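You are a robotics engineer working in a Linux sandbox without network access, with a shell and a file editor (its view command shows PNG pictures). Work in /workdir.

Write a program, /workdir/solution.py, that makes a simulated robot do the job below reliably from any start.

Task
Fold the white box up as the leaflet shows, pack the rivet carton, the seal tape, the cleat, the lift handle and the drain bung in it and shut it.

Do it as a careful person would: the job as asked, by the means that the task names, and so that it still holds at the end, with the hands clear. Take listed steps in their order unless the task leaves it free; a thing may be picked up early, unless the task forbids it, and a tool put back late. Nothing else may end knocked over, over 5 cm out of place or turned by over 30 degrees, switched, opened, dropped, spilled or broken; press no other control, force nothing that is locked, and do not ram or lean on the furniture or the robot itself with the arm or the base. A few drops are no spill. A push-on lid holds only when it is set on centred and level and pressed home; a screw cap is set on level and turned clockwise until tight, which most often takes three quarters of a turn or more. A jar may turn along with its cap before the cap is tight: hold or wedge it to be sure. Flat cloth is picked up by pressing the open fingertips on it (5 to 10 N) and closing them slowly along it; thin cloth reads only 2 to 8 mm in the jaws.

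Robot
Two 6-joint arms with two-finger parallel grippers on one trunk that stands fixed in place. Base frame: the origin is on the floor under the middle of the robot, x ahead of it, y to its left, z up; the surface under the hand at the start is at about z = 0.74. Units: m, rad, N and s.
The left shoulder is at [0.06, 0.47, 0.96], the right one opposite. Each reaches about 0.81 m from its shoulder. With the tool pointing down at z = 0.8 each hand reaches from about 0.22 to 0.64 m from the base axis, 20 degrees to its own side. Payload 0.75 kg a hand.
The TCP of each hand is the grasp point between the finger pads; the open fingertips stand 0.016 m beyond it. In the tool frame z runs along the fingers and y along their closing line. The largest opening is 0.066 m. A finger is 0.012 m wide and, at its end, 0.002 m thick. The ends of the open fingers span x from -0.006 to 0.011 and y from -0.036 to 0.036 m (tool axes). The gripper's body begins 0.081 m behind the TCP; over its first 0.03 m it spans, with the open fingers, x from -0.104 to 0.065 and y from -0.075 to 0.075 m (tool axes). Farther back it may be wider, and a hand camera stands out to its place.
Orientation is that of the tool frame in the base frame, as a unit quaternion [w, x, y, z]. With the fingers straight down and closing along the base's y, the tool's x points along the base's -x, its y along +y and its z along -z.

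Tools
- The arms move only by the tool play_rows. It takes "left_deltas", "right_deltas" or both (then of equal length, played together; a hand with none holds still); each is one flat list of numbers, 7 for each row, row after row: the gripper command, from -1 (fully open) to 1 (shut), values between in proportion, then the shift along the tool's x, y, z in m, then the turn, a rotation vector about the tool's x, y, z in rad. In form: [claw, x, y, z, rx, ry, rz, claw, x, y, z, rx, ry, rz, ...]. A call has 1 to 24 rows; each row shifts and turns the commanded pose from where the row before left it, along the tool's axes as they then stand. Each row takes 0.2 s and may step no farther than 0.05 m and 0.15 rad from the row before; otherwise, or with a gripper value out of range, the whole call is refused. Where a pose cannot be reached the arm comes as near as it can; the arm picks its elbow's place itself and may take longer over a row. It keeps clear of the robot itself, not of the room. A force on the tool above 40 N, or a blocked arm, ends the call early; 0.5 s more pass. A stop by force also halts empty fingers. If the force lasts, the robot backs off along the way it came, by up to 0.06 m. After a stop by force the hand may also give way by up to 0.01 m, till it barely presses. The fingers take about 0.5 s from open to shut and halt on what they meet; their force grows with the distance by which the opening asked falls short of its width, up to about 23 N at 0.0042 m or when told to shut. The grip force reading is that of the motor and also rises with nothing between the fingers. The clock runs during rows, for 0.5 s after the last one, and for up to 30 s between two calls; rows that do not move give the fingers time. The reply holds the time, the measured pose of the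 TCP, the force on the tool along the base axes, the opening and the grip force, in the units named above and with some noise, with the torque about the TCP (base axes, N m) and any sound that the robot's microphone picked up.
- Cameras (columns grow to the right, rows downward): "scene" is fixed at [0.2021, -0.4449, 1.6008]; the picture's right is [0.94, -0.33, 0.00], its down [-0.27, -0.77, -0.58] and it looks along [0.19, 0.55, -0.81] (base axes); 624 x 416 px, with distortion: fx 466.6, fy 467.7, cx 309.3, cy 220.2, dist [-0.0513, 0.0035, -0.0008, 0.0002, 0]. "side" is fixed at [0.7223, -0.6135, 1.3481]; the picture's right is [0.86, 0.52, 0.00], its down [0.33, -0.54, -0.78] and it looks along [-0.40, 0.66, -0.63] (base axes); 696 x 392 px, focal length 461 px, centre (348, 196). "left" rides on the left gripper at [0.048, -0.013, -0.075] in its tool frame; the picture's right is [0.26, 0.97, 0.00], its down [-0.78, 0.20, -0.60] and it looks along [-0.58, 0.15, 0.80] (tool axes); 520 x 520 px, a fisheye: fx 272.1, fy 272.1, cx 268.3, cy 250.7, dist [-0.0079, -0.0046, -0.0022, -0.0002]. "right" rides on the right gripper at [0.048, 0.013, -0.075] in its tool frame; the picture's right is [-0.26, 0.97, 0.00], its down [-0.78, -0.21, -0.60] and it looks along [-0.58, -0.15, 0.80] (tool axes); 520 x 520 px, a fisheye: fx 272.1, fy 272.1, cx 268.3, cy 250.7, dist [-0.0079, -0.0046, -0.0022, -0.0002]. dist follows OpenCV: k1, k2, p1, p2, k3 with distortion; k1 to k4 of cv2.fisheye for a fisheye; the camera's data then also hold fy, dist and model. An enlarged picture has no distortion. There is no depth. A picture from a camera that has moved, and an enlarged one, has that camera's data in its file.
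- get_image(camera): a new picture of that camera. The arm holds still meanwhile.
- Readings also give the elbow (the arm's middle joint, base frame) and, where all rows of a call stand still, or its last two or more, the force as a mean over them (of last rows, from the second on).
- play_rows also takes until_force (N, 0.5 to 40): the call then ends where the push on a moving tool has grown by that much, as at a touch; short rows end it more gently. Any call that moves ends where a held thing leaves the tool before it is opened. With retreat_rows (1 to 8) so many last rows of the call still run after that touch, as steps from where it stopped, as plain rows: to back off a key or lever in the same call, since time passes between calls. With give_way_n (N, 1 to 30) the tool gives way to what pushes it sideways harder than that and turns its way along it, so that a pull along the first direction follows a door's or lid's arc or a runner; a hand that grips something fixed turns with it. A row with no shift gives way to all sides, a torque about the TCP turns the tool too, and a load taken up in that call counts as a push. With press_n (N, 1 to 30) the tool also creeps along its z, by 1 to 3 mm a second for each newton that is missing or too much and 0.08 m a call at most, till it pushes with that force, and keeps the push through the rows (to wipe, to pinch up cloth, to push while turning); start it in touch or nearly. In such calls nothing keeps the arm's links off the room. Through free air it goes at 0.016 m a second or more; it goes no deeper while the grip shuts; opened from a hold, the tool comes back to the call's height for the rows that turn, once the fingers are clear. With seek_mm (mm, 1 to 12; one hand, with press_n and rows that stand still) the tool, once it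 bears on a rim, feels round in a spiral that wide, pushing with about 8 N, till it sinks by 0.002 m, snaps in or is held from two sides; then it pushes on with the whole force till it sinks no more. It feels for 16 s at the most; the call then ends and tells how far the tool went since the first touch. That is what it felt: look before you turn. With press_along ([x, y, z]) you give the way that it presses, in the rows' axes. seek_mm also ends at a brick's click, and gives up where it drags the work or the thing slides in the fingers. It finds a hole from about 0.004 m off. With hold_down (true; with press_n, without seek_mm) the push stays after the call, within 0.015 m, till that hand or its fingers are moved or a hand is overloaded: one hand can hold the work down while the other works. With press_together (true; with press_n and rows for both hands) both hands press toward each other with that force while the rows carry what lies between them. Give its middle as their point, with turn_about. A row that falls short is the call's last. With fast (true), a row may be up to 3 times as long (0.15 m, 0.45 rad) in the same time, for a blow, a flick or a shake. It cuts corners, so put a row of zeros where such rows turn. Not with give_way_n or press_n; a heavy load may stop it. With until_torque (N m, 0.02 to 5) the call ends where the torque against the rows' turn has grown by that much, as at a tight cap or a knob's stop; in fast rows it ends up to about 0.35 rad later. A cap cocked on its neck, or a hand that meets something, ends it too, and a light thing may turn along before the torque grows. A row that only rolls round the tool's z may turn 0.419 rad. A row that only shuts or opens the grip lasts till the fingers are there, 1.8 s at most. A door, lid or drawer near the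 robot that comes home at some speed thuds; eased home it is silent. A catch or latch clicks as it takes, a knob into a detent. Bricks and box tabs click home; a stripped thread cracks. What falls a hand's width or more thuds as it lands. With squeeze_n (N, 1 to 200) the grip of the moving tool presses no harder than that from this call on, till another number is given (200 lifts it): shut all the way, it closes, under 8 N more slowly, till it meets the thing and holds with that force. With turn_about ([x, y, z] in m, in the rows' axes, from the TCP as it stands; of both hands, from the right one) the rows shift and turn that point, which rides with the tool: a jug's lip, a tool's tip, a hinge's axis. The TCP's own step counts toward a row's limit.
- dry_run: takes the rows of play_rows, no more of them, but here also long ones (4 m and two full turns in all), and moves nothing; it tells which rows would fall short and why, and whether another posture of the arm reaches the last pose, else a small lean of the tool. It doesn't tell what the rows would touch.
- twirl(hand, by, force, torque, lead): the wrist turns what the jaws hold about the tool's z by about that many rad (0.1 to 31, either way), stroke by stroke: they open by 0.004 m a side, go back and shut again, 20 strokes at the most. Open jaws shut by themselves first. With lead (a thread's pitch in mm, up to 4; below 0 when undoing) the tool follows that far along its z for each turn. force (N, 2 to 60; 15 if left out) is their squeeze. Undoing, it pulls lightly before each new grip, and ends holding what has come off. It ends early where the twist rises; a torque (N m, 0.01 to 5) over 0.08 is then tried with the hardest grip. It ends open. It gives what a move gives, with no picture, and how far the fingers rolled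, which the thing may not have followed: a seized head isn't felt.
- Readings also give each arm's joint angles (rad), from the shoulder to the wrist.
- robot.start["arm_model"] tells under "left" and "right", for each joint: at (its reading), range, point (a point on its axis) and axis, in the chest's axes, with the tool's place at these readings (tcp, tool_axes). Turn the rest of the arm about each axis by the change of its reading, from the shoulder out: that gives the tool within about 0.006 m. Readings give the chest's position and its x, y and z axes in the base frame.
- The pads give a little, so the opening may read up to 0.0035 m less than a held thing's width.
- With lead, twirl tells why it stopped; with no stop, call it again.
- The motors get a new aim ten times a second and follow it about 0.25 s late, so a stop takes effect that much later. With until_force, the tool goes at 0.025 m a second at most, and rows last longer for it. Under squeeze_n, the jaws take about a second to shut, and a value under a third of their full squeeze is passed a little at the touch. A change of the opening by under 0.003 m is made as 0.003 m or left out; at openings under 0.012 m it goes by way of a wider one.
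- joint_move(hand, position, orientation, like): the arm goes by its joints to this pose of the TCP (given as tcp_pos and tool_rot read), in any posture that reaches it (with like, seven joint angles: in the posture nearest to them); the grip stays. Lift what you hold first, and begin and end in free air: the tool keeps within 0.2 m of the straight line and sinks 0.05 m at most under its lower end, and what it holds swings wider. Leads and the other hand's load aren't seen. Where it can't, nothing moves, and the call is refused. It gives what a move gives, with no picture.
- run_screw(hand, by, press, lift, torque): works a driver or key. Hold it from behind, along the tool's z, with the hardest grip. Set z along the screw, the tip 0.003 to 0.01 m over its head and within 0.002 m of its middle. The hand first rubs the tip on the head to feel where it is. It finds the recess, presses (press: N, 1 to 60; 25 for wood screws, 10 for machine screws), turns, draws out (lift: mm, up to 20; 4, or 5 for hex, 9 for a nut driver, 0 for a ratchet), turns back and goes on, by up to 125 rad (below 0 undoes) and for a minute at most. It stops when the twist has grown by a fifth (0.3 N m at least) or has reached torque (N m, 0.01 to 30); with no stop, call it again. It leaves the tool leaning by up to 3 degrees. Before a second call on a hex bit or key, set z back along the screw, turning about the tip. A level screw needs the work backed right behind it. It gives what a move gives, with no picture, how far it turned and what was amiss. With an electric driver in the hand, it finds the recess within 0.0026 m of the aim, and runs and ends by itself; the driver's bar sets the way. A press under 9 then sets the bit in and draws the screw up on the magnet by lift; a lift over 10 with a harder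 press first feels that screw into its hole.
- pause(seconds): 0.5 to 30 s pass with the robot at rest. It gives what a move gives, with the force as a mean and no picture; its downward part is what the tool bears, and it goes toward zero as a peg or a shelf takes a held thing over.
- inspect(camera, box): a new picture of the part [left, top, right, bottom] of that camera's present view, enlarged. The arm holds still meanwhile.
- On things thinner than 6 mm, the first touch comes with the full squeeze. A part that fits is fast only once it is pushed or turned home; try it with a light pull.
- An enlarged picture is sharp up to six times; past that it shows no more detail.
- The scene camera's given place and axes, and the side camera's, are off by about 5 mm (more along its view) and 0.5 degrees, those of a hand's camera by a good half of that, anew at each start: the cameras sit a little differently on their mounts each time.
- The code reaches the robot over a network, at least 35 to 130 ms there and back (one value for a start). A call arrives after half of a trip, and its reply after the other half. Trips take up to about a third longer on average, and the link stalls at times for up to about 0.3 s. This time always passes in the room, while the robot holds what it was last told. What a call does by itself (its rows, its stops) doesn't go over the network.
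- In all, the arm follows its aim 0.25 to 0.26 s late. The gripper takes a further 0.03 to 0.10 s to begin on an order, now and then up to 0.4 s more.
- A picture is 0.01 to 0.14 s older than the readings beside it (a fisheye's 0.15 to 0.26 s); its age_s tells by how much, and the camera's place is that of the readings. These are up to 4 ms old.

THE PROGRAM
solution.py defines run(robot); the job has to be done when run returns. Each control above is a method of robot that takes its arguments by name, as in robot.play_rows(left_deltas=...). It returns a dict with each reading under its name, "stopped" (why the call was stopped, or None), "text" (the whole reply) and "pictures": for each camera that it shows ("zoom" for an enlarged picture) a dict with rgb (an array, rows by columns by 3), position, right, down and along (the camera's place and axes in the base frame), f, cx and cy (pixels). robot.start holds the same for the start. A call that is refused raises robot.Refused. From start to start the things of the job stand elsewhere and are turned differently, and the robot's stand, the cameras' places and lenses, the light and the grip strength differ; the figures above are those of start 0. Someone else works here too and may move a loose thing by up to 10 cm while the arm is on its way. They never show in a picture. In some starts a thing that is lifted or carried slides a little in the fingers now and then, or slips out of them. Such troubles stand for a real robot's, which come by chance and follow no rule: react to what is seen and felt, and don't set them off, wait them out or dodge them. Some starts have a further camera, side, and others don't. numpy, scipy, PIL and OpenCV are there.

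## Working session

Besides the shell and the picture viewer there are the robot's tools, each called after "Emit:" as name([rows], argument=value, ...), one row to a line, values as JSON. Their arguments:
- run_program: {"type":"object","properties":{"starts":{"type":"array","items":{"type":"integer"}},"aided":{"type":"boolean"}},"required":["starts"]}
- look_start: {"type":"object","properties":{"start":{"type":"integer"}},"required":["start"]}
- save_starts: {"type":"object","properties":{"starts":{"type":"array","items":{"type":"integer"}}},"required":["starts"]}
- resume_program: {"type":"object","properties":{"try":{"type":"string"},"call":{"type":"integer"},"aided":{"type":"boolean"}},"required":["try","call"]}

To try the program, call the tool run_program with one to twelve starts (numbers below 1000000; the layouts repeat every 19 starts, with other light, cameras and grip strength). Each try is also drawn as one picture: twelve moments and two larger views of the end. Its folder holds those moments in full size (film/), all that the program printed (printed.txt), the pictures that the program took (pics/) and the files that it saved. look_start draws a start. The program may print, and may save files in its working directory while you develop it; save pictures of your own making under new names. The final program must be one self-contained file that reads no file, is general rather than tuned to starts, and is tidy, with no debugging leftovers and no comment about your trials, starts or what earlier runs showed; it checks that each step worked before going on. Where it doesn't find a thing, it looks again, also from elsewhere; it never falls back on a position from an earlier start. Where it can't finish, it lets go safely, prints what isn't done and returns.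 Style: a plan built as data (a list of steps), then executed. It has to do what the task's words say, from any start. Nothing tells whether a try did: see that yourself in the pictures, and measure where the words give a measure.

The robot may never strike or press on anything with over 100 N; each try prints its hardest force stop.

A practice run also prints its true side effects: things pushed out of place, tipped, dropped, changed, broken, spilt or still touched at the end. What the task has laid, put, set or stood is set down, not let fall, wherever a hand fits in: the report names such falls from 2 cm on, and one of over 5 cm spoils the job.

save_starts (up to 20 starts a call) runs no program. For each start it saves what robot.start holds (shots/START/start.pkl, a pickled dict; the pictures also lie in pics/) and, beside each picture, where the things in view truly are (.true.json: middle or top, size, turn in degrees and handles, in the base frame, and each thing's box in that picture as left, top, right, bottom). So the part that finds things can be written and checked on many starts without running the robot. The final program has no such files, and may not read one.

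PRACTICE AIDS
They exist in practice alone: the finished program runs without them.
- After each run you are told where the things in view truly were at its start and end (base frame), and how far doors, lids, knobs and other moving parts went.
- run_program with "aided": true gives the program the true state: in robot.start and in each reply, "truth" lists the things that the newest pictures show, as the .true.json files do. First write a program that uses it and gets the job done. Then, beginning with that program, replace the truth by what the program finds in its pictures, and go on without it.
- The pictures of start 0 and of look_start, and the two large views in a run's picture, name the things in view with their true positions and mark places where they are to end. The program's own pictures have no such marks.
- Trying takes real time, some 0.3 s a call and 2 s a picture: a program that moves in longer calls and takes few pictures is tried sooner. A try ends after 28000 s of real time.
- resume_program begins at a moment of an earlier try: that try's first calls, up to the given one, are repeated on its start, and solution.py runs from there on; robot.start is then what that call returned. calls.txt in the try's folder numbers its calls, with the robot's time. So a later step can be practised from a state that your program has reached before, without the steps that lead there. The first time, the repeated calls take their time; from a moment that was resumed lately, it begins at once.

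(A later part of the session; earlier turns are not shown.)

```bash
cd /workdir && grep -n "def " dev/job.py dev/rig.py | sed 's/  */ /g' | cut -d: -f3- | tr '\n' ' '; echo; sed -n '/def bring_near\|def survey/,/def shut_box/p' dev/job.py | head -5; ls runs/105_start319/pics | grep png | awk -F_ '$1>430' | tr '\n' ' '
```

```text
 def __init__(self, robot):  def tour(self, hand, stations, origin=(0, 0)):  def survey(self):  def loose_things(self, but=None):  def note_things(self, overhead):  def pictures(self, hands, margin):  def watch(self, *hands, shift=0.012, loose=None):  def find_box(self, creases):  def local(self, hand):  def go(self, hand, goal, above=0.0):  def go_alone(self, hand, goal):  def park(self, *hands):  def press(self, **goals):  def hold(self, goal):  def lift(self, *hands, by=0.05):  def take(self, hand, goal, gap, thick=BOARD):  def let_go(self, hand, gap, back=0.04):  def hold_tray(self):  def leave_tray(self):  def best_place(self, paths, things, rising, needed, wanted=0.006):  def merit(p, least):  def make_room(self, paths, things=(), rising=None, needed=-1):  def slide(self, way, length, force):  def drag(self, way, sides):  def fold_side(self, s):  def start_side(self, s):  def wedge_side(self, s):  def raise_side(self, s):  def fold_ear(self, s, end):  def hands(box):  def raise_front(self):  def roll_front(self):  def pinch_front(self):  def lock_front(self):  def press_ridge(u, force):  def stand_lid(self):  def paths(box):  def fold_wing(self, s):  def path(box, count):  def crease_wing(self, s):  def path(box):  def fold_flap(self):  def path(box, count):  def ready_tray(self):  def seek_thing(self, thing, near=None):  def look_at(self, thing, near):  def sight(self, thing, hand, near):  def pack(self, name):  def shift(self, thing, hand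, grip, place):  def held():  def lower(goal):  def shut_box(self):  def shut_lid(self):  def lid_angle():  def paths(box):  def stand_back(self): def sag(hand, q): def aim(z, y=None, x=None):  def __init__(self, p, r, gap=None, push=(0, 0, 0)):  def but(self, by=(0, 0, 0), **new):  def towards(self, other, s): def require(condition, otherwise):  def __init__(self, robot):  def joints(self, hand):  def tip(self, hand):  def gap(self, hand):  def here(self, hand):  def miss(self, hand):  def joints_for(self, hand, goal):  def rooms(self, **goals):  def room(self, **paths):  def row(self, hand, goal, last_q):  def move(self, speed=0.1, rest=0, trims=None, squeeze=200, **paths):  def past_deck(self, hand, goal):  def way(self, hand, a, b):  def detour(self, hand, a, b):  def bowed(by):  def cost(by):  def travel(self, hand, goal, clear, below=0.0, squeeze=200):  def settle(self, hand, within=0.001, axes=(1, 1, 1), tries=4, squeeze=200):  def learn_trim(self, hand):  def learn_fingers(self, hand):  def creep(self, hand, goals):  def look(self, name, at=None, radius=None):  def place(self, view):  def roomiest(self, options, enough=0.005):  def wait(self, seconds):  def stations(self, paths, speed):  def guard(self, stations): 
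    def survey(self):
        """Find the blank, calibrate arms and cameras on it, and find what else is on the table."""
        rig = self.rig
        rig.move(speed=0.2, **PARK)
        fixed, own = [rig.look(name) for name in rig.lenses if name not in HANDS], []
433_zoom.png 434_left.png 435_zoom.png 441_zoom.png 442_left.png 443_zoom.png 445_zoom.png 446_left.png 447_zoom.png 455_zoom.png 456_left.png 457_zoom.png 466_zoom.png 467_left.png 468_zoom.png 478_zoom.png 479_left.png 480_zoom.png 483_right.png 489_zoom.png 490_right.png 491_zoom.png 499_right.png 505_zoom.png 506_right.png 507_zoom.png 514_right.png 527_right.png 533_zoom.png 534_right.png 535_zoom.png 542_right.png 558_left.png 569_right.png 572_left.png 575_right.png 577_right.png 580_right.png 583_left.png 592_zoom.png 593_left.png 594_zoom.png 596_left.png 598_left.png 601_left.png 604_right.png 607_right.png 609_right.png 612_left.png 620_zoom.png 621_left.png 622_zoom.png 624_left.png 631_zoom.png 632_left.png 633_zoom.png 636_left.png 639_left.png 642_left.png 645_right.png 647_right.png 649_right.png 651_right.png 658_right.png 666_right.png 668_right.png 676_left.png 678_right.png 679_zoom.png 680_right.png 681_left.png 682_zoom.png 685_right.png 687_right.png 691_right.png 693_right.png 696_left.png 699_right.png 701_right.png 703_right.png 706_left.png 710_left.png 712_right.png 713_zoom.png 714_right.png 715_left.png 716_zoom.png 720_left.png 724_right.png 726_right.png 728_right.png 731_left.png 735_left.png 737_right.png 738_zoom.png 739_right.png 740_left.png 741_zoom.png 745_left.png 748_right.png 750_right.png 752_right.png 755_left.png 760_left.png 762_right.png 763_zoom.png 764_right.png 765_left.png 766_zoom.png 770_left.png 773_right.png 775_right.png 777_right.png 780_left.png 
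```

```bash
cd /workdir && sed -n '430,600p' runs/105_start319/calls.txt | awk '{printf "%s:%s%s ", $1, $2, ($4=="play_rows"?"":"("substr($4,1,3)")")}'
```

```text
430:797.0(ins) 431:797.1(get) 432:797.3(ins) 433:802.6 434:806.6 435:806.7(get) 436:808.7 437:810.0 438:813.6 439:815.1 440:818.2 441:818.3(ins) 442:818.5(get) 443:818.6(ins) 444:820.2 445:821.0 446:821.9 447:824.3 448:826.8 449:832.7 450:832.8(get) 451:834.8 452:836.0 453:838.9 454:840.4 455:845.0 456:845.1(ins) 457:845.3(get) 458:845.4(ins) 459:846.9 460:847.7 461:848.5 462:851.0 463:853.5 464:857.2 465:857.3(get) 466:859.4 467:860.2 468:861.3 469:862.5 470:865.2 471:866.7 472:870.4 473:871.2 474:873.7 475:876.2 476:878.7 477:878.8(get) 478:880.6 479:881.9 480:884.3 481:885.8 482:891.3 483:891.4(ins) 484:891.6(get) 485:891.8(ins) 486:893.2 487:894.1 488:894.9 489:897.4 490:900.0 491:904.1 492:904.3(get) 493:906.0 494:906.9 495:907.7 496:909.0 497:911.4 498:912.9 499:915.4 500:916.2 501:917.1 502:919.7 503:922.1 504:928.0 505:928.9 506:934.4 507:934.5(get) 508:936.3 509:937.1 510:938.0 511:939.3 512:940.2 513:942.6 514:944.9 515:946.7 516:952.2 517:955.5 518:955.6(get) 519:959.2 520:962.8 521:963.0(get) 522:966.9 523:971.2 524:971.3(get) 525:975.6 526:975.7(get) 527:978.2 528:978.3(get) 529:982.6 530:986.7 531:986.9(get) 532:992.7 533:993.6 534:995.0 535:995.9 536:996.7 537:998.1 538:1000.0 539:1002.6 540:1002.8(ins) 541:1002.9(get) 542:1003.1(ins) 543:1006.7 544:1006.9(get) 545:1012.3 546:1012.4(get) 547:1016.8 548:1020.4 549:1020.6(get) 550:1024.5 551:1028.8 552:1028.9(get) 553:1033.2 554:1033.3(get) 555:1036.0 556:1036.1(get) 557:1040.5 558:1044.0 559:1044.2(get) 560:1049.5 561:1051.9 562:1053.4 563:1054.2 564:1055.7 565:1058.5 566:1061.2 567:1061.3(ins) 568:1061.5(get) 569:1061.6(ins) 570:1064.6 571:1064.8(get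) 572:1068.2 573:1069.7 574:1070.5 575:1072.0 576:1075.9 577:1078.6 578:1078.7(ins) 579:1078.8(get) 580:1079.0(ins) 581:1085.4 582:1087.0 583:1087.2(get) 584:1091.6 585:1091.7(get) 586:1094.7 587:1098.4 588:1098.5(get) 589:1102.4 590:1106.7 591:1106.8(get) 592:1111.1 593:1111.3(get) 594:1113.8 595:1113.9(get) 596:1118.3 597:1118.4(get) 598:1121.7 599:1127.2 600:1128.5 
```

```bash
cd /workdir && bash dev/f.sh job tour survey loose_things note_things ready_tray seek_thing look_at sight pack shift; python3 dev/mont.py 6 260 $(for n in 514_right 527_right 542_right 558_left 569_right 572_left 575_right 577_right 580_right 583_left 593_left 596_left 598_left 601_left 604_right 607_right 609_right 612_left 621_left 624_left 632_left 636_left 639_left 642_left 645_right 647_right 649_right 651_right 658_right 666_right 668_right 676_left 678_right 680_right 685_right 687_right; do echo runs/105_start319/pics/$n.png; done)
```

```text
    def tour(self, hand, stations, origin=(0, 0)):
        views = []
        for place, tilt, heading, side in stations:
            goal = Goal(np.add([*origin, TABLE], place), aim(lean(tilt, heading), x=level(side)), OPEN)
            self.rig.move(speed=0.2, rest=2, **{hand: self.rig.way(hand, self.rig.goal[hand], goal)})
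            views.append(self.rig.look(hand))
            self.rig.learn_trim(hand)
        return views
    def survey(self):
        """Find the blank, calibrate arms and cameras on it, and find what else is on the table."""
        rig = self.rig
        rig.move(speed=0.2, **PARK)
        fixed, own = [rig.look(name) for name in rig.lenses if name not in HANDS], []
        rough = find_blank(fixed + [View(rig.robot.start["pictures"]["left"], "left")], [0.4, 0.1], 0.3,
                           np.radians(np.arange(-180, 180, 5)))[1]
        for h, farthest in zip(HANDS, (0.25, 0.16)):
            origin = np.clip(rough.t[:2, 3], (0.34, 0.05), (0.40, farthest))
            views = self.tour(h, ROUND_BLANK[h], origin) + self.tour(h, OVER_TABLE[h])
            rig.cal.mount[h] = find_mount(views, rig.cal.mount[h])
            rig.move(speed=0.2, **{h: PARK[h]})
            own += views
        box, used = rig.cal.add(fixed + own, rough)
        require(min(map(used.count, HANDS)) >= 3, "the blank was not seen well")
        for view in own:
            rig.place(view)
        self.box, overhead = box, Overhead(own)
        self.note_things(overhead)
        rig.ground.survey(overhead, box, self.loose_things())
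    def loose_things(self, but=None):
        return [t for t in self.things.values() if t.t is not None and t is not but]
    def note_things(self, overhead):
        for thing in self.things.values():
            score, t = thing.find(overhead, (0.48, -0.12), 0.3)
            thing.t = t if score > SEEN else None
            note_thing(thing, score, t)
    def ready_tray(self):
        """Bring the tray within the right hand's reach, if there is room for it."""
        self.make_room(lambda box: [slot_reach(box, "right", thing) for thing in self.things.values()],
                       self.loose_things(), needed=-0.004)
        self.park()
    def seek_thing(self, thing, near=None):
        """Look for a thing where it should be, then all over the table; tells whether it was seen."""
        if near is not None and self.look_at(thing, near):
            return True
        views = []
        for h in HANDS:
            self.park()
            views += self.tour(h, OVER_TABLE[h])
        self.note_things(Overhead(views))
        return thing.t is not None and self.look_at(thing, thing.t[:3, 3])
    def look_at(self, thing, near):
        (hand, goal), = self.rig.roomiest({h: look_down(h, near, tilt)} for tilt in (0, 20, 40) for h in HANDS[::-1]).items()
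        self.go_alone(hand, goal)
        return self.sight(thing, hand, near)
    def sight(self, thing, hand, near):
        score, t = thing.find(Overhead([self.rig.look(hand)]), near, 0.12)
        thing.t = t if score > thing.sure else None
        note_thing(thing, score, t)
        return score > thing.sure
    def pack(self, name):
        rig, thing = self.rig, self.things[name]
        for _ in range(8):
            require(thing.t is not None or self.seek_thing(thing), f"the {name} was not found")
            rig.ground.mark(self.loose_things())
            self.make_room(lambda box: [rig.roomiest(slot_reach(box, h, thing) for h in HANDS)], [thing])
            rig.ground.mark(self.loose_things(but=thing))
            planned, (hand, grip, place) = thing.t, Packer(rig, self.box, thing).plan()
            print("   plan", hand, grip, in_tray(self.box, place))
            hover = backed(grasp(thing, planned, *grip), 0.05, OPEN).but(UP * np.interp(grip[1], [-56, -20], [0.11, 0.04]))
            self.go_alone(hand, hover)
            if not self.sight(thing, hand, planned[:3, 3]):
                require(self.seek_thing(thing, planned[:3, 3]), f"the {name} was not found")
                self.go_alone(hand, hover)
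            if thing.align(planned):
                self.shift(thing, hand, grip, place)
                if in_tray(self.box, thing.t):
                    del self.things[name]
                    return
        raise Trouble(f"the {name} could not be held")
    def shift(self, thing, hand, grip, place):
        """Take a thing and set it down at a place; if it is lost on the way, see where it went."""
        rig, width, squeeze = self.rig, thing.width(grip[0]), thing.squeeze
        take, drop = grasp(thing, thing.t, *grip), grasp(thing, place, *grip[:2], 0, *grip[3:]).but(gap=0)
        drawn = len(grip) > 3
        lift = UP * (0.001 if drawn else CARRY)

        def held():
            return bool(0.4 * width < rig.gap(hand) < width + (0.024 if drawn else 0.012))

        def lower(goal):
            rig.settle(hand, 0.0015, tries=2, squeeze=squeeze)
            rig.move(speed=0.05, squeeze=squeeze, **{hand: goal})
            for _ in range(2):
                if rig.miss(hand)[2] < -0.003 and rig.reply[hand + "_ft_force"][2] < 6:
                    rig.settle(hand, axes=UP, tries=1, squeeze=squeeze)

        rig.move(**{hand: take.but(UP * 0.028)})
        lower(take)
        show("take", hand)
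        require(rig.miss(hand)[2] > -0.007, "the fingers met something")
        rig.move(rest=7, squeeze=squeeze, **{hand: take.but(gap=0)})
        self.taken_at[hand], rig.lost_at = take, take.p
        show("shut", hand)
        for path in ([take.but(lift, gap=0)], rig.detour(hand, take.but(lift), drop.but(lift))):
            if held():
                rig.move(speed=0.12, squeeze=squeeze, **{hand: path})
        if held() and in_tray(self.box, place):
            slot = inv(self.box.t) @ place
            self.watch(hand, shift=0.035)
            place = self.box.t @ slot
            drop = grasp(thing, place, *grip[:2]).but(gap=0)
            rig.move(squeeze=squeeze, **{hand: drop.but(UP * CARRY)})
        if held():
            lower(drop)
        show("drop", hand)
        arrived = held()
        del self.taken_at[hand]
        here = rig.here(hand).but(gap=min(rig.gap(hand) + 0.007, OPEN))
        rig.move(**{hand: [here] * 4 + [here.but(UP * (drop.p[2] + CARRY - here.p[2]))]})
        thing.t, thing.fell = place, thing.fell or not arrived
        if not arrived and not self.seek_thing(thing, rig.lost_at):
            require(in_tray(self.box, pose(rig.lost_at, DOWN), 0.03), f"the {thing.name} was lost")
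            thing.t = self.box.t
```

View /workdir/pics/a.png

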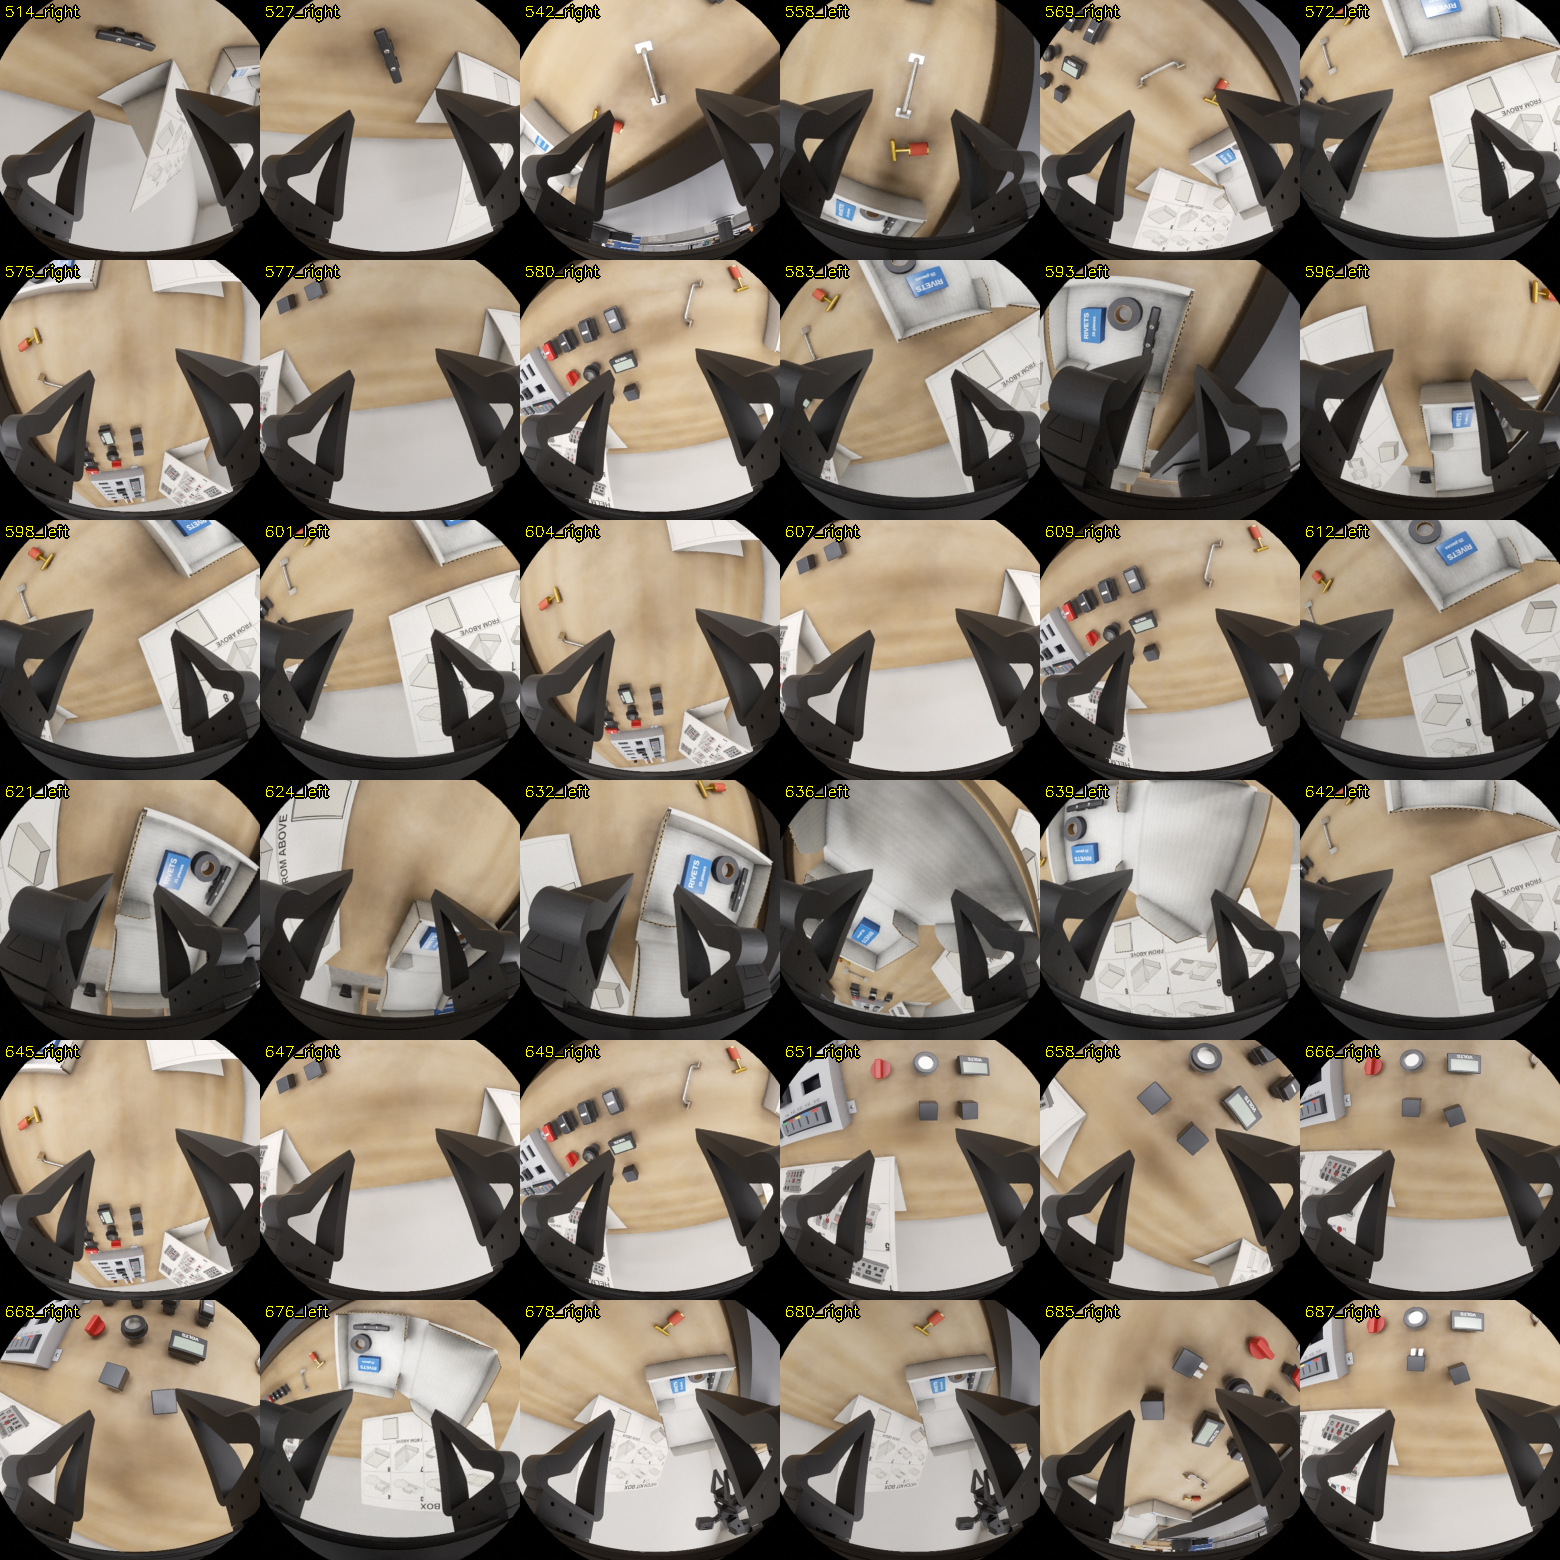

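```bash
cd /workdir && cat dev/devtools.py | sed -n 1,140p; cat dev/all.py; cat dev/x2.py; grep -n "class Ground" -A62 dev/body.py
```

```text
# ==== development harness (not part of the final program)
import pickle, base64, zlib, time, traceback
np.set_printoptions(precision=1, suppress=True, linewidth=200)
import builtins
_out = open('out.txt', 'w')
def print(*a, **k): builtins.print(*a, **k, file=_out, flush=True)
class Spy:
    def __init__(s, robot): s._r, s.start, s.Refused, s.n, s.log, s.rig = robot, robot.start, robot.Refused, 0, [], None
    def __getattr__(s, name):
        def call(**kw):
            r = getattr(s._r, name)(**kw); s.n += 1
            if name == 'play_rows':
                g = s.rig
                s.log.append(dict(kind='move', n=s.n, hands=[h for h in HANDS if h + '_deltas' in kw], r={k: v for k, v in r.items() if k not in ('pictures', 'truth')},
                    aims={h: g.aims[h].copy() for h in HANDS}, slide=dict(g.slide), trim=dict(g.trim), goal={h: dict(vars(g.goal[h])) for h in HANDS}))
                odd = [l for l in r['text'].split('\n') if not l.startswith(('time', 'left_', 'right_', 'chest', 'left joints', 'right joints', 'stops so far'))]
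                if odd or r['stopped']: print('  !! call', s.n, odd, r['stopped'])
            s.truth = r.get('truth')
            return r
        return call
_look = Rig.look
def look_logged(self, name, at=None, radius=None):
    v = _look(self, name, at, radius)
    v.n = self.robot.n; cv2.imwrite(f'p{v.n:03d}_{name}.jpg', v.rgb[:, :, ::-1], [1, 97])
    self.robot.log.append(dict(kind='pic', n=self.robot.n, name=name, q=v.q, t=v.t.copy(), given=v.given, f=v.f, c=v.c, model=v.model, dist=v.dist, truth=self.robot.truth,
        tips={h: self.tip(h) for h in HANDS}, gaps={h: self.gap(h) for h in HANDS}, box=(JOB.box.t.copy(), JOB.box.angles.copy()) if getattr(JOB, 'box', None) else None))
    return v
Rig.look = look_logged
JOB = None
def truth_line(est=False, loose=()):
    out = []
    for t in JOB.rig.robot.truth or []:
        if t['name'] == 'white box':
            c = np.array(t['centre']); b = JOB.box
            out.insert(0, f"off{((c - b.t[:3, 3]) @ rz(b.yaw) * 1000).round().astype(int)[:2]}{t['yaw'] - np.degrees(b.yaw):.0f}" + (f" tilt {t['tilt']}" if t['tilt'] else ''))
        elif 'now' in t and t['name'][10:] in TRUE_NAME:
            n = TRUE_NAME[t['name'][10:]]; wrong = est and abs(JOB.box[n] - t['now']) > 4
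            if abs(t['now'] - LAST.get(n, 0)) > (1.2 if n in LID and LAST.get('lid', 0) > 50 else 3) or wrong or n in loose: out.append(f"{short(n)}={t['now']:.0f}" + (f"({JOB.box[n]:.0f})" if wrong else '')); LAST[n] = t['now']
    return ' '.join(out[:1] + sorted(out[1:]))
def snap(tag):
    spy = JOB.rig.robot; JOB.rig.robot = None
    for l in JOB.rig.lenses.values(): l.rgb = np.zeros_like(l.rgb)
    def plain(o):
        if isinstance(o, dict): return {k: plain(v) for k, v in o.items()}
        if isinstance(o, (list, tuple)): return type(o)(plain(v) for v in o)
        if isinstance(o, View): return None
        if type(o).__name__ in globals() and hasattr(o, '__dict__'): return {'__cls': type(o).__name__, **plain(vars(o))}
        return o
    open(f'snap_{spy.n}.pkl', 'wb').write(zlib.compress(pickle.dumps((spy.n, plain(JOB))))); JOB.rig.robot = spy
    print(f'== snap {spy.n} {tag} t={JOB.rig.reply["time"]}')
def unplain(o):
    if isinstance(o, dict):
        d = {k: unplain(v) for k, v in o.items()}
        if '__cls' in d:
            x = object.__new__(globals()[d.pop('__cls')]); x.__dict__.update(d); return x
        return d
    if isinstance(o, (list, tuple)): return type(o)(unplain(v) for v in o)
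    return o
def run(robot):
    global JOB
    spy = Spy(robot)
    if STATE:
        spy.n, d = pickle.loads(zlib.decompress(base64.b64decode(STATE))); JOB = unplain(d); JOB.rig.robot = spy
    else: JOB = Job(spy)
    spy.rig = JOB.rig
    try: experiment(JOB)
    except Exception: print(*[l for l in traceback.format_exc().split("\n") if "~~" not in l and "^^" not in l][-8:], sep="\n")
    pickle.dump(spy.log, open('log.pkl', 'wb')); snap('end')
def show(tag, *hands):
    rig = JOB.rig
    print(rig.robot.n, tag, *[f"| {h[0]} {JOB.local(h)} e{(rig.tip(h)[:3,3]-rig.goal[h].p)@rz(JOB.box.yaw)*1000} F{np.array(rig.reply.get(h+'_mean force',rig.reply[h+'_ft_force']))@rz(JOB.box.yaw)} g{rig.gap(h)*1000:.1f}" for h in hands or HANDS])
def peek(u=0, v=0, r=0.2, cams=('scene',), w=20):
    for c in cams: JOB.rig.look(c, JOB.box.t[:3, 3] + rz(JOB.box.yaw) @ [u, v, w] / 1000, r) if r else JOB.rig.look(c)
    print('    pic', JOB.rig.robot.n, truth_line())
def true_angle(name):
    for t in JOB.rig.robot.truth or []:
        if t['name'] == 'white box ' + name: return t['now']
    return -1
TRUE_NAME = {'front wall': 'front', 'wall top': 'top', 'inner wall': 'inner', 'back wall': 'back', 'lid': 'lid', 'lid flap': 'flap'}
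for a_, b_ in (('left', 'near'), ('right', 'far')):
    TRUE_NAME.update({a_ + ' side': b_, a_ + ' front ear': b_ + ' front ear', a_ + ' back ear': b_ + ' back ear', a_ + ' lid wing': b_ + ' wing'})
def short(n): return ''.join(w[0] for w in n.split()) if ' ' in n else n
LAST = {}
_move = Rig.move
def move_checked(self, speed=0.1, rest=0, trims=None, squeeze=200, **paths):
    P = {h: paths.get(h, self.goal[h]) for h in HANDS}; P = {h: p if isinstance(p, list) else [p] for h, p in P.items()}; worst = (0,)
    for k in range(max(map(len, P.values()))):
        for n, v in self.rooms(**{h: p[min(k, len(p) - 1)] for h, p in P.items()}).items():
            if n.split()[0] in paths or n.startswith('the'): worst = min(worst, (round(v * 1000), n, k))
    if worst[0] < 0: print('  ?? call', self.robot.n + 1, worst, where())
    return _move(self, speed, rest, trims, squeeze, **paths)
Rig.move = move_checked

def where(): return '>'.join(f.name for f in traceback.extract_stack() if hasattr(Job, f.name))

def why(**paths):
    paths = {h: p if isinstance(p, list) else [p] for h, p in paths.items()}
    return '%d %s@%d' % min((round(v * 1000), n, k) for k in range(max(map(len, paths.values()))) for n, v in JOB.rig.rooms(**{h: p[min(k, len(p) - 1)] for h, p in paths.items()}).items())

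def compare(box, views, matched, sought, loose):
    T = [t for e in JOB.rig.robot.log[-len(views):] for t in e.get('truth') or []]
    JOB.rig.robot.truth = list({t['name']: t for t in T}.values()); old, JOB.box = JOB.box, box
    JOB.rig.robot.log[-1]['watch'] = (len(views), loose)
    print('    seen', JOB.rig.robot.n, f'{matched.sum()}/{sought.sum()}', *[f'{short(n)}~{JOB.box[n]:.0f}' for n in loose or ()], truth_line(True, loose or ())); JOB.box = old


def note_thing(thing, score, t):
    T = [x for e in JOB.rig.robot.log for x in e.get('truth') or [] if x['name'] == thing.name][-1:]
    print('    thing', JOB.rig.robot.n, thing.name, f'{score:.2f}', *[f"off{((x['centre'][:2] - t[:2, 3]) * 1000).round().astype(int)}{(x['yaw'] - np.degrees(np.arctan2(t[1, 0], t[0, 0])) + 90) % 180 - 90:.0f} tilt {x['tilt']}" for x in T])


def note_place(stay, best, paths):
    print('    place', round(stay * 1000), '>', round(best[0] * 1000), (best[1] * [1000, 1000, 57.3]).round(), [why(**p) for p in paths(JOB.box.put(*best[1]))])
Thing.fell = False
def experiment(j):
    j.step = getattr(j, 'step', 0)
    while j.step < min(len(PLAN), UNTIL):
        what, step, args, creases = PLAN[j.step]
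        for attempt in range(TRIES):
            j.attempt = attempt
            try:
                if attempt:
                    j.stand_back()
                    if j.box: j.find_box(creases)
                step(j, *args); break
            except Trouble as e:
                print('  TROUBLE', j.rig.robot.n, what, '-', str(e)[:100], [f.name for f in traceback.extract_tb(e.__traceback__) if hasattr(Job, f.name)])
                if j.box: peek(0, 0, 0.25)
        else: return
        j.step += 1; snap(what)
UNTIL, TRIES = 99, 5
def experiment(j):
    old = Rig.move; count=[0]
    def stepwise(self, speed=0.1, rest=0, trims=None, squeeze=200, **paths):
        p = paths.get('right')
        if speed == 0.12 and isinstance(p, list) and len(p) > 8:
            for g in p:
                old(self, speed, rest, trims, squeeze, right=g)
                show('step', 'right'); peek(60, -40, 0.2, cams=('side',))
            raise SystemError
        return old(self, speed, rest, trims, squeeze, **paths)
    Rig.move = stepwise
    j.pack('cleat')
64:class Ground:
65-    """How high things stand on the table, cell by cell."""
66-    CENTRE, HALF, CELL = np.array([0.45, 0.05]), 0.7, 0.005
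67-
68-    def __init__(self):
69-        self.fixed = np.zeros(self.grid.shape[:2], np.float32)
70-        self.height, self.free = self.fixed, self.fixed + 1
71-
72-    @property
73-    def grid(self):
74-        return table_grid(self.CENTRE, self.HALF, self.CELL, TABLE)
75-
76-    def under(self, thing, margin):
77-        return (np.abs((self.grid - thing.t[:3, 3]) @ thing.t[:3, :3]) < thing.size / 2 + margin).all(-1)
78-
79-    def survey(self, overhead, box, things):
80-        """Note what else stands on the table. What is wide counts as rising away from the robot, like a leaflet's stand."""
81-        grid = self.grid
82-        flat = ((grid - box.t[:3, 3]) @ box.t[:3, :2]).reshape(-1, 2)
83-        blank = np.any([in_polygon(flat, poly) for poly in OUTLINES], 0).reshape(grid.shape[:2])
84-        free = (overhead.share("wood", grid, 1.0) > 0.45) | ndimage.binary_dilation(blank, iterations=4)
85-        x, y = grid[0, :, 0], grid[:, 0, 1]
86-        off_table = np.cumsum((y > box.t[1, 3]) & (free[:, (x > 0.26) & (x < 0.44)].mean(1) < 0.6)) > 0
87-        free |= ndimage.binary_dilation(off_table, iterations=3)[:, None] | (x < 0.25)
88-        for thing in things:
89-            free |= self.under(thing, 0.01)
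90-        wide = ndimage.binary_opening(~free, np.ones((13, 13)))
91-        self.fixed = np.where(wide, np.minimum(1.4 * self.CELL * np.cumsum(wide, 1), 0.27),
92-                              0.038 * ndimage.binary_opening(~free & ~wide, np.ones((3, 3)))).astype(np.float32)
93-        self.mark(things)
94-
95-    def mark(self, things):
96-        height = np.max([self.fixed] + [np.float32(thing.size[2]) * self.under(thing, 0) for thing in things], 0)
97-        outside, nearest = ndimage.distance_transform_edt(height == 0, return_indices=True)
98-        self.free = np.float32(self.CELL * np.where(height == 0, outside - 0.5, 0.5 - ndimage.distance_transform_edt(height)))
99-        self.height = height[tuple(nearest)]
100-
101-    def room(self, balls):
102-        cells = (balls[:, :2] - self.CENTRE + self.HALF) / self.CELL
103-        beside, above = sample(self.free, cells, 1.0), balls[:, 2] - TABLE - sample(self.height, cells)
104-        return (np.maximum(beside, 0.6 * above) - balls[:, 3]).min()
105-
106-
107-TOUCHING = {"arm": -0.014, "deck": -0.010, "table": -0.002}
108-
109-
110-def rooms(ground, arms):
111-    """The spare room (m) of each kind for arms given as joints and opening."""
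112-    balls = {h: body(h, *arms[h]) for h in arms}
113-    out = {"the other arm": apart(*balls.values()) - 0.016} if len(arms) > 1 else {}
114-    for h, b in balls.items():
115-        out.update({h + " joints": joint_room(arms[h][0]), h + " deck": min(off_deck(b) - 0.012, off_pedestal(h, b)),
116-                    h + " table": b[2 * len(FINGER):, 2].min() - TABLE, h + " things": ground.room(b) - 0.003})
117-    return out
118-
119-
120-def tray_room(box, tool, gap, balls):
121-    """The spare room between an arm (its tool's pose and its balls) and the tray into which it reaches."""
122-    t, rest = inv(box.t) @ tool, balls[2 * len(FINGER):]
123-    tips, roots = (np.array([(x, s * (gap * 500 + y), z) for x in xs for s in (-1, 1)]) / 1000 @ t[:3, :3].T + t[:3, 3]
124-                   for xs, y, z in (((-3, 9), 2.5, 16), ((-24, 22), 26, -45)))
125-    p = np.vstack([tips, tips + (roots - tips) * (0.052 - tips[:, 2:]) / (roots - tips)[:, 2:]])
126-    return min(0.1 - np.abs(p[:, 0]).max(), 0.07 - np.abs(p[:, 1] - 0.002).max(),
```

```bash
cd /workdir && grep -n "^CARRY\|^OVER_TABLE" -A4 dev/moves.py; bash dev/f.sh moves grasp slots slot_reach look_down tray_room in_tray backed; bash dev/f.sh rig move; grep -h "drop " runs/09[0-9]*/printed.txt | head -5
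```

```text
5:CARRY = 0.085
6-
7-
8-def lean(degrees, heading):
9-    """The fingers' direction: down, and leaning so far towards that heading (degrees)."""
def grasp(thing, t, turn, tilt, skew=0, short=0):
    """The open jaws round a thing that lies at t; they are turned on it, lean along their faces and stop short of its middle."""
    r = rz(np.radians(turn + skew)) @ ry(np.radians(tilt)) @ DOWN
    goal = Goal([thing.grip[0], 0, 0.003], r, min(thing.width(turn) + 0.018 + 0.0007 * abs(skew), OPEN))
    depth = min((thing.grip[1] - resting(goal, 0).p[2]) / -r[2, 2], 0.015 if thing.fell else 0.012)
    spot = [thing.grip[0], 0, thing.grip[1]] + depth * r[:, 2] + short * np.sign(tilt) * level(turn)
    return goal.but(p=t[:3, :3] @ spot + t[:3, 3], r=t[:3, :3] @ r)
def slots(box, thing, turn):
    """The two ways round in which a thing lies at its place in the box."""
    yaw = -np.radians(turn) * thing.round
    return [box.t @ pose([*thing.slot, BOARD], rz(yaw + s * np.pi / 2)) for s in (-1, 1)]
def slot_reach(box, hand, thing):
    return {hand: at(box, (*thing.slot * 1000, 6), lean(25 * (hand == "right"), 90), 270, thing.grip[2] * 1000 + 20)}
def look_down(hand, p, tilt):
    """A place to look down on the table at p from."""
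    z = lean(tilt, bearing(hand, p))
    return Goal([*p[:2], TABLE] - 0.15 * z, aim(z, x=level(bearing(hand, p) + 180)), OPEN)
    def move(self, speed=0.1, rest=0, trims=None, squeeze=200, **paths):
        """Lead the hands through their goals together."""
        todo = self.stations({h: p if isinstance(p, list) else [p] for h, p in paths.items()}, speed)
        todo += todo[-1:] * rest
        q = {h: self.joints_for(h, self.goal[h].but(self.trim[h])) for h in paths}
        for h in paths:
            angles = np.array([q[h]] + [self.joints_for(h, station[h]) for station in todo])
            if np.abs(np.diff(angles, axis=0)).max() > 2:
                raise Trouble(f"the {h} wrist cannot turn that far")
        self.guard(todo)
        self.trim.update(trims or {})
        while todo:
            rows, done = {h + "_deltas": [] for h in paths}, min(len(todo), 24)
            for station, h in itertools.product(todo[:done], paths):
                row, q[h] = self.row(h, station[h], q[h])
                rows[h + "_deltas"] += row
            self.reply = self.robot.play_rows(squeeze_n=squeeze, **rows)
            self.clicks += self.reply["text"].count("click")
            stop = self.reply["stopped"] or "out of reach" in self.reply["text"] and "a hand could not reach"
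            if stop:
                self.aims = {h: fk(h, self.joints(h) - sag(h, self.joints(h))) for h in HANDS}
                self.goal.update({h: self.here(h) for h in paths})
                if "left the tool" not in stop:
                    raise Trouble(stop)
                self.lost_at = self.goal[next(iter(paths))].p
                done = int(re.search(r"row (\d+)|$", stop).group(1) or done)
            self.goal.update(todo[done - 1])
            todo = todo[done:]Traceback (most recent call last):
  File "<stdin>", line 4, in <module>
AttributeError: 'NoneType' object has no attribute 'group'
```

```bash
cd /workdir && for f in $(grep -l "left the tool" runs/0[6-9]*/out.txt runs/10*/out.txt); do if grep -q "plan " $f; then echo "# $f"; grep -n -A40 "left the tool" $f | grep -E "left the tool|thing |plan|TROUBLE|== snap" | cut -c1-150 | awk '/left the tool/{c=0} c<4{print} {c++}' | head -10; fi; done | head -120; echo; grep -l "plan " runs/*/out.txt | wc -l
```

```text
# runs/068_start1/out.txt
69:  !! call 322 ['stopped in row 17 (left hand): the held thing left the tool; the commanded pose is now the measured one'] stopped in row 17 (left h
73-== snap 329 crease the far wing t=611.9
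76-== snap 343 fold the near wing t=634.0
78:  !! call 349 ['stopped in row 16 (left hand): the held thing left the tool; the commanded pose is now the measured one'] stopped in row 16 (left h
82-== snap 356 crease the near wing t=656.1
85-== snap 370 fold the flap t=679.6
89-== snap 382 bring the tray near the things t=704.5
# runs/068_start5/out.txt
12:  !! call 71 ['stopped in row 14 (left hand): the held thing left the tool; the commanded pose is now the measured one'] stopped in row 14 (left ha
19-== snap 96 fold the far side up t=180.1
29-== snap 141 fold the near side up t=255.5
31-== snap 156 fold the near back ear in t=286.6
75:  !! call 342 ['stopped in row 17 (left hand): the held thing left the tool; the commanded pose is now the measured one'] stopped in row 17 (left h
79-== snap 349 crease the far wing t=649.4
82-== snap 364 fold the near wing t=672.3
84:  !! call 371 ['stopped in row 16 (left hand): the held thing left the tool; the commanded pose is now the measured one'] stopped in row 16 (left h
88-== snap 378 crease the near wing t=696.6
91-== snap 392 fold the flap t=720.6
# runs/068_start7/out.txt
66:  !! call 306 ['stopped in row 17 (left hand): the held thing left the tool; the commanded pose is now the measured one'] stopped in row 17 (left h
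70-== snap 313 crease the far wing t=589.8
76-== snap 351 fold the near wing t=654.2
78:  !! call 359 ['stopped in row 17 (left hand): the held thing left the tool; the commanded pose is now the measured one'] stopped in row 17 (left h
82-== snap 366 crease the near wing t=678.0
85-== snap 380 fold the flap t=700.2
88-== snap 390 bring the tray near the things t=723.8
# runs/074_start1/out.txt
66:  !! call 303 ['stopped in row 16 (left hand): the held thing left the tool; the commanded pose is now the measured one'] stopped in row 16 (left h
70-  TROUBLE 310 crease the far wing - the wing does not stay square ['crease_wing']
73-== snap 323 crease the far wing t=602.9
77-== snap 347 fold the near wing t=639.8
79:  !! call 354 ['stopped in row 17 (left hand): the held thing left the tool; the commanded pose is now the measured one'] stopped in row 17 (left h
83-== snap 361 crease the near wing t=662.6
86-== snap 376 fold the flap t=686.2
90-== snap 386 bring the tray near the things t=709.2
# runs/074_start10/out.txt
20:  !! call 113 ['stopped in row 14 (left hand): the held thing left the tool; the commanded pose is now the measured one'] stopped in row 14 (left h
29-== snap 151 fold the far side up t=259.4
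39-== snap 195 fold the near side up t=330.3
41-== snap 207 fold the near back ear in t=352.5
92:  !! call 420 ['stopped in row 17 (left hand): the held thing left the tool; the commanded pose is now the measured one'] stopped in row 17 (left h
96-== snap 427 crease the near wing t=751.9
99-== snap 441 fold the flap t=774.2
103-== snap 452 bring the tray near the things t=797.8
# runs/074_start3/out.txt
64:  !! call 309 ['stopped in row 17 (left hand): the held thing left the tool; the commanded pose is now the measured one'] stopped in row 17 (left h
68-== snap 316 crease the far wing t=561.8
74-== snap 354 fold the near wing t=623.2
76:  !! call 362 ['stopped in row 17 (left hand): the held thing left the tool; the commanded pose is now the measured one'] stopped in row 17 (left h
80-== snap 369 crease the near wing t=645.6
83-== snap 383 fold the flap t=666.0
86-  TROUBLE 389 bring the tray near the things - no room (left deck) ['ready_tray', 'make_room', 'drag', 'let_go']
# runs/074_start7/out.txt
75:  !! call 341 ['stopped in row 20 (left hand): the held thing left the tool; the commanded pose is now the measured one'] stopped in row 20 (left h
79-== snap 348 crease the far wing t=640.1
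85-== snap 383 fold the near wing t=702.0
87:  !! call 390 ['stopped in row 17 (left hand): the held thing left the tool; the commanded pose is now the measured one'] stopped in row 17 (left h
91-== snap 397 crease the near wing t=725.2
94-== snap 411 fold the flap t=748.8
97-== snap 421 bring the tray near the things t=772.3
# runs/076_start148/out.txt
67:  !! call 318 ['stopped in row 16 (left hand): the held thing left the tool; the commanded pose is now the measured one'] stopped in row 16 (left h
71-== snap 325 crease the far wing t=574.0
77-== snap 359 fold the near wing t=631.0
79:  !! call 366 ['stopped in row 17 (left hand): the held thing left the tool; the commanded pose is now the measured one'] stopped in row 17 (left h
83-== snap 373 crease the near wing t=653.4
86-== snap 387 fold the flap t=674.9
90-== snap 397 bring the tray near the things t=697.0
95:  !! call 405 ['stopped in row 4 (right hand): the held thing left the tool; the commanded pose is now the measured one'] stopped in row 4 (right h
97-    thing 408 rivet carton 0.92 off[-1  0]0 tilt 0
98-   plan right (0, -24, 0) True
# runs/076_start206/out.txt
14:  !! call 76 ['stopped in row 4 (left hand): the held thing left the tool; the commanded pose is now the measured one'] stopped in row 4 (left hand
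19-== snap 101 fold the far side up t=174.2
31-== snap 147 fold the near side up t=246.6
33-== snap 163 fold the near back ear in t=278.0
72:  !! call 353 ['stopped in row 17 (left hand): the held thing left the tool; the commanded pose is now the measured one'] stopped in row 17 (left h
76-== snap 360 crease the far wing t=633.2
82-== snap 395 fold the near wing t=693.8
84:  !! call 402 ['stopped in row 10 (left hand): the held thing left the tool; the commanded pose is now the measured one'] stopped in row 10 (left h
88-  TROUBLE 409 crease the near wing - the wing does not stay square ['crease_wing']
93:  !! call 437 ['stopped in row 18 (left hand): the held thing left the tool; the commanded pose is now the measured one'] stopped in row 18 (left h
# runs/076_start23/out.txt
10:  !! call 64 ['stopped in row 11 (left hand): the held thing left the tool; the commanded pose is now the measured one'] stopped in row 11 (left ha
20-== snap 100 fold the far side up t=172.0
32-== snap 142 fold the near side up t=238.1
34-== snap 157 fold the near back ear in t=264.1
73:  !! call 344 ['stopped in row 17 (left hand): the held thing left the tool; the commanded pose is now the measured one'] stopped in row 17 (left h
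77-== snap 351 crease the far wing t=598.9
83-== snap 387 fold the near wing t=657.5
85:  !! call 394 ['stopped in row 16 (left hand): the held thing left the tool; the commanded pose is now the measured one'] stopped in row 16 (left h
89-== snap 401 crease the near wing t=679.5
92-== snap 415 fold the flap t=700.9
# runs/076_start44/out.txt
10:  !! call 60 ['stopped in row 8 (left hand): the held thing left the tool; the commanded pose is now the measured one'] stopped in row 8 (left hand
14-  TROUBLE 69 fold the far side up - the side did not come off the table ['fold_side', 'start_side']
21-  TROUBLE 97 fold the far side up - the side did not come off the table ['fold_side', 'start_side']
27:  !! call 119 ['stopped in row 3 (left hand): the held thing left the tool; the commanded pose is now the measured one'] stopped in row 3 (left han
32-== snap 144 fold the far side up t=252.2
42-== snap 187 fold the near side up t=322.4
44-== snap 201 fold the near back ear in t=348.4
81:  !! call 370 ['stopped in row 17 (left hand): the held thing left the tool; the commanded pose is now the measured one'] stopped in row 17 (left h
85-== snap 377 crease the far wing t=668.5
91-== snap 414 fold the near wing t=730.1
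# runs/076_start65/out.txt
72:  !! call 334 ['stopped in row 10 (left hand): the held thing left the tool; the commanded pose is now the measured one'] stopped in row 10 (left h
73:  !! call 335 ['stopped in row 8 (left hand): the held thing left the tool; the commanded pose is now the measured one'] stopped in row 8 (left han
77-== snap 342 crease the far wing t=631.7
83-== snap 378 fold the near wing t=693.4
85:  !! call 386 ['stopped in row 16 (left hand): the held thing left the tool; the commanded pose is now the measured one'] stopped in row 16 (left h
89-== snap 393 crease the near wing t=722.3
92-== snap 407 fold the flap t=745.0
95-== snap 417 bring the tray near the things t=767.6
# runs/078_start107/out.txt
25:  !! call 379 ['stopped in row 17 (left hand): the held thing left the tool; the commanded pose is now the measured one'] stopped in row 17 (left h
29-== snap 386 crease the far wing t=662.0
33-  TROUBLE 404 fold the near wing - the fingers met something ['fold_wing', 'hold_tray', 'take']
39-== snap 437 fold the near wing t=744.1
# runs/079_start132/out.txt

76
```

```bash
cd /workdir && cat > /tmp/slips.py <<'E'
import glob,re
tot=0;runs=0;n=0
for f in sorted(glob.glob('runs/*/out.txt')):
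    L=open(f).read().split('\n'); on=False; had=False
    for i,l in enumerate(L):
        if l.startswith('   plan'): on=True; plan=l.strip()
        if l.startswith('== snap'): on=False
        if on and re.match(r'\d+ shut \|',l): tot+=1; had=True; g=l.split(' g')[-1]
        if on and 'left the tool' in l:
            n+=1
            print(f[5:-8], plan[5:], 'g',g, re.search(r'call \d+',l).group(0), re.search(r'row \d+',l).group(0), '|', ' ; '.join([x.strip()[6:] for x in L[i:i+14] if x.startswith('    thing')][:2]))
    runs+=had
print(n,tot,runs)
E
python3 /tmp/slips.py
```

```text
076_start148 right (0, -24, 0) True g 37.6 call 405 row 4 | 408 rivet carton 0.92 off[-1  0]0 tilt 0 ; 410 rivet carton 0.82 off[-2 -3]-1 tilt 0
076_start206 right (270, -40, 0) False g 55.4 call 479 row 4 | 482 rivet carton 0.81 off[-1 -3]3 tilt 0 ; 484 rivet carton 0.63 off[-9  2]0 tilt 0
079_start70 right (0, 8, 0) True g 37.7 call 473 row 7 | 478 rivet carton 0.68 off[-2  3]0 tilt 0 ; 480 rivet carton 0.81 off[-3  4]0 tilt 0
088_start226 right (180, 24, 0) True g 6.7 call 431 row 4 | 435 lift handle 0.88 off[0 0]0 tilt 0 ; 437 lift handle 0.89 off[ 0 -1]0 tilt 0
098_start256 left (0, 0, 0) True g 18.7 call 723 row 4 | 726 drain bung 0.90 off[ 3 -1]0 tilt 175 ; 728 drain bung 0.90 off[ 4 -1]1 tilt 175
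099_start275 left (0, 0, 0) True g 18.5 call 751 row 4 | 755 drain bung 0.95 off[4 1]1 tilt 162 ; 758 drain bung 0.86 off[5 2]1 tilt 162
100_start295 right (180, 8, 0) True g 18.6 call 524 row 4 | 527 drain bung 0.93 off[-2  4]-1 tilt 14 ; 529 drain bung 0.92 off[-2  3]0 tilt 14
7 459 75
```

```bash
cd /workdir && cp -r dev /tmp/dev_ctx15a && cat > dev/x3.py <<'E'
def experiment(j):
    j.attempt = 0
    if not STATE: j.survey(); snap('survey')
    old = Rig.move; left = [0]; rng = np.random.default_rng(int(j.box.t[0, 3] * 1e5))
    def dropping(self, speed=0.1, rest=0, trims=None, squeeze=200, **paths):
        old(self, speed, rest, trims, squeeze, **paths)
        if speed == 0.12 and squeeze < 100 and left[0] > 0:
            (h, _), = paths.items(); g = self.goal[h]
            if g.p[2] < TABLE + 0.06: return
            left[0] -= 1
            opts = [g.but(UP * -0.02, r=g.r @ rx(np.radians(a))) for a in (40, -40, 30, -30, 20, -20, 0)]
            o = next((o for o in opts if self.room(**{h: o}) > 0), g)
            old(self, squeeze=squeeze, **{h: o})
            old(self, rest=5, **{h: o.but(gap=OPEN)}); old(self, rest=3, **{h: g})
            print('   DROPPED', self.robot.n)
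    Rig.move = dropping
    if not STATE: Job.make_room = lambda *a, **k: None
    def sight2(self, thing, hand, near, _s=Job.sight):
        ok = _s(self, thing, hand, near)
        T = [x for x in self.rig.robot.truth or [] if x['name'] == thing.name]
        if thing.fell and T: print('      true', T[0]['centre'], T[0]['tilt'], 'ok', ok)
        return ok
    Job.sight = sight2
    for name, drops in (('rivet carton', 2), ('seal tape', 2), ('cleat', 3), ('lift handle', 3), ('drain bung', 1)):
        left[0] = drops
        for k in range(2):
            try:
                j.pack(name); snap(name); break
            except Trouble as e:
                print('  TROUBLE', j.rig.robot.n, name, e); j.stand_back()
                if 'lost' in str(e) or 'not found' in str(e): break
    peek()
E
python3 dev/mk.py x3 && grep -n "^def \|^class \|^[A-Z_]* =" dev/moves.py | tr '\n' ' ' && bash dev/f.sh moves resting backed && grep -n "def in_tray" -A5 dev/body.py && grep -n "OVER_TABLE" -A4 dev/job.py | head -12
```

```text
4:SIDES = {-1: "near", 1: "far"} 5:CARRY = 0.085 8:def lean(degrees, heading): 14:def level(heading): 18:def polar(radius, degrees): 22:def at(box, place, z, camera, gap, push=(0, 0, 0), finger=None): 31:def resting(goal, force): 37:def pin(box, u, v, tilt, heading, force=10, gap=50, camera=180): 42:def ear_pinch(box, s, u=105.2, v=-130.5, gap=36, force=5): 47:def ear_roll(box, s, angles, force=5): 53:def side_wedge(box, s, angle, clear=0, inward=0, upward=0): 59:def side_push(box, s, angle, clear=0): 68:def swung(box, name, goal, degrees): 75:def wall_lift(box, angle, out=0, higher=0): 81:def wall_roll(box, angle, slack): 90:def grip(box, name, u, v, heading, camera, gap=0, above=0): 97:def ear_name(s, end): 101:def ear_turn(box, s, end, angles): 106:def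 front_pins(box): 111:def side_hands(box, s): 116:def wall_pinch(box, tilt, aside, gap): 122:def pitched(box, degrees): 129:def wall_grip(box, aside=28, gap=0): 134:def wing_turn(box, s, angles): 139:def flap_turn(box, poses): 145:def lid_lift(box, angle, clear=0): 151:def lid_push(box, angle, reach, force=0): 158:def from_front(box, v, z): 163:def flap_push(box, lid, flap, clear=0): 169:def wing_pinch(box, s, steps, out=0): 180:def side_grip(box, s, tilt=0): 184:def floor_pin(box): 188:def roll_path(box): 200:def ridge_press(box, u, tilt, force): 204:def backed(goal, distance, gap=None): 209:def grasp(thing, t, turn, tilt, skew=0, short=0): 218:def slots(box, thing, turn): 224:def in_tray(box, t, margin=0.0): 228:def lid_raise(box): 237:def look_down(hand, p, tilt): 243:def bearing(hand, p): 248:def pad(box, hand, u, v, tilt, skew): 254:def slot_reach(box, hand, thing): def resting(goal, force):
    """The goal raised so that the fingertips' lowest corner is at its height, pressing down."""
    drop = 0.0055 * abs(goal.r[2, 0]) + (goal.gap / 2 + 0.002) * abs(goal.r[2, 1])
    return goal.but(UP * drop, push=-UP * force)
def backed(goal, distance, gap=None):
    """The goal drawn back along the fingers."""
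    return goal.but(-distance * goal.r[:, 2], gap=goal.gap if gap is None else gap, push=(0, 0, 0))
```

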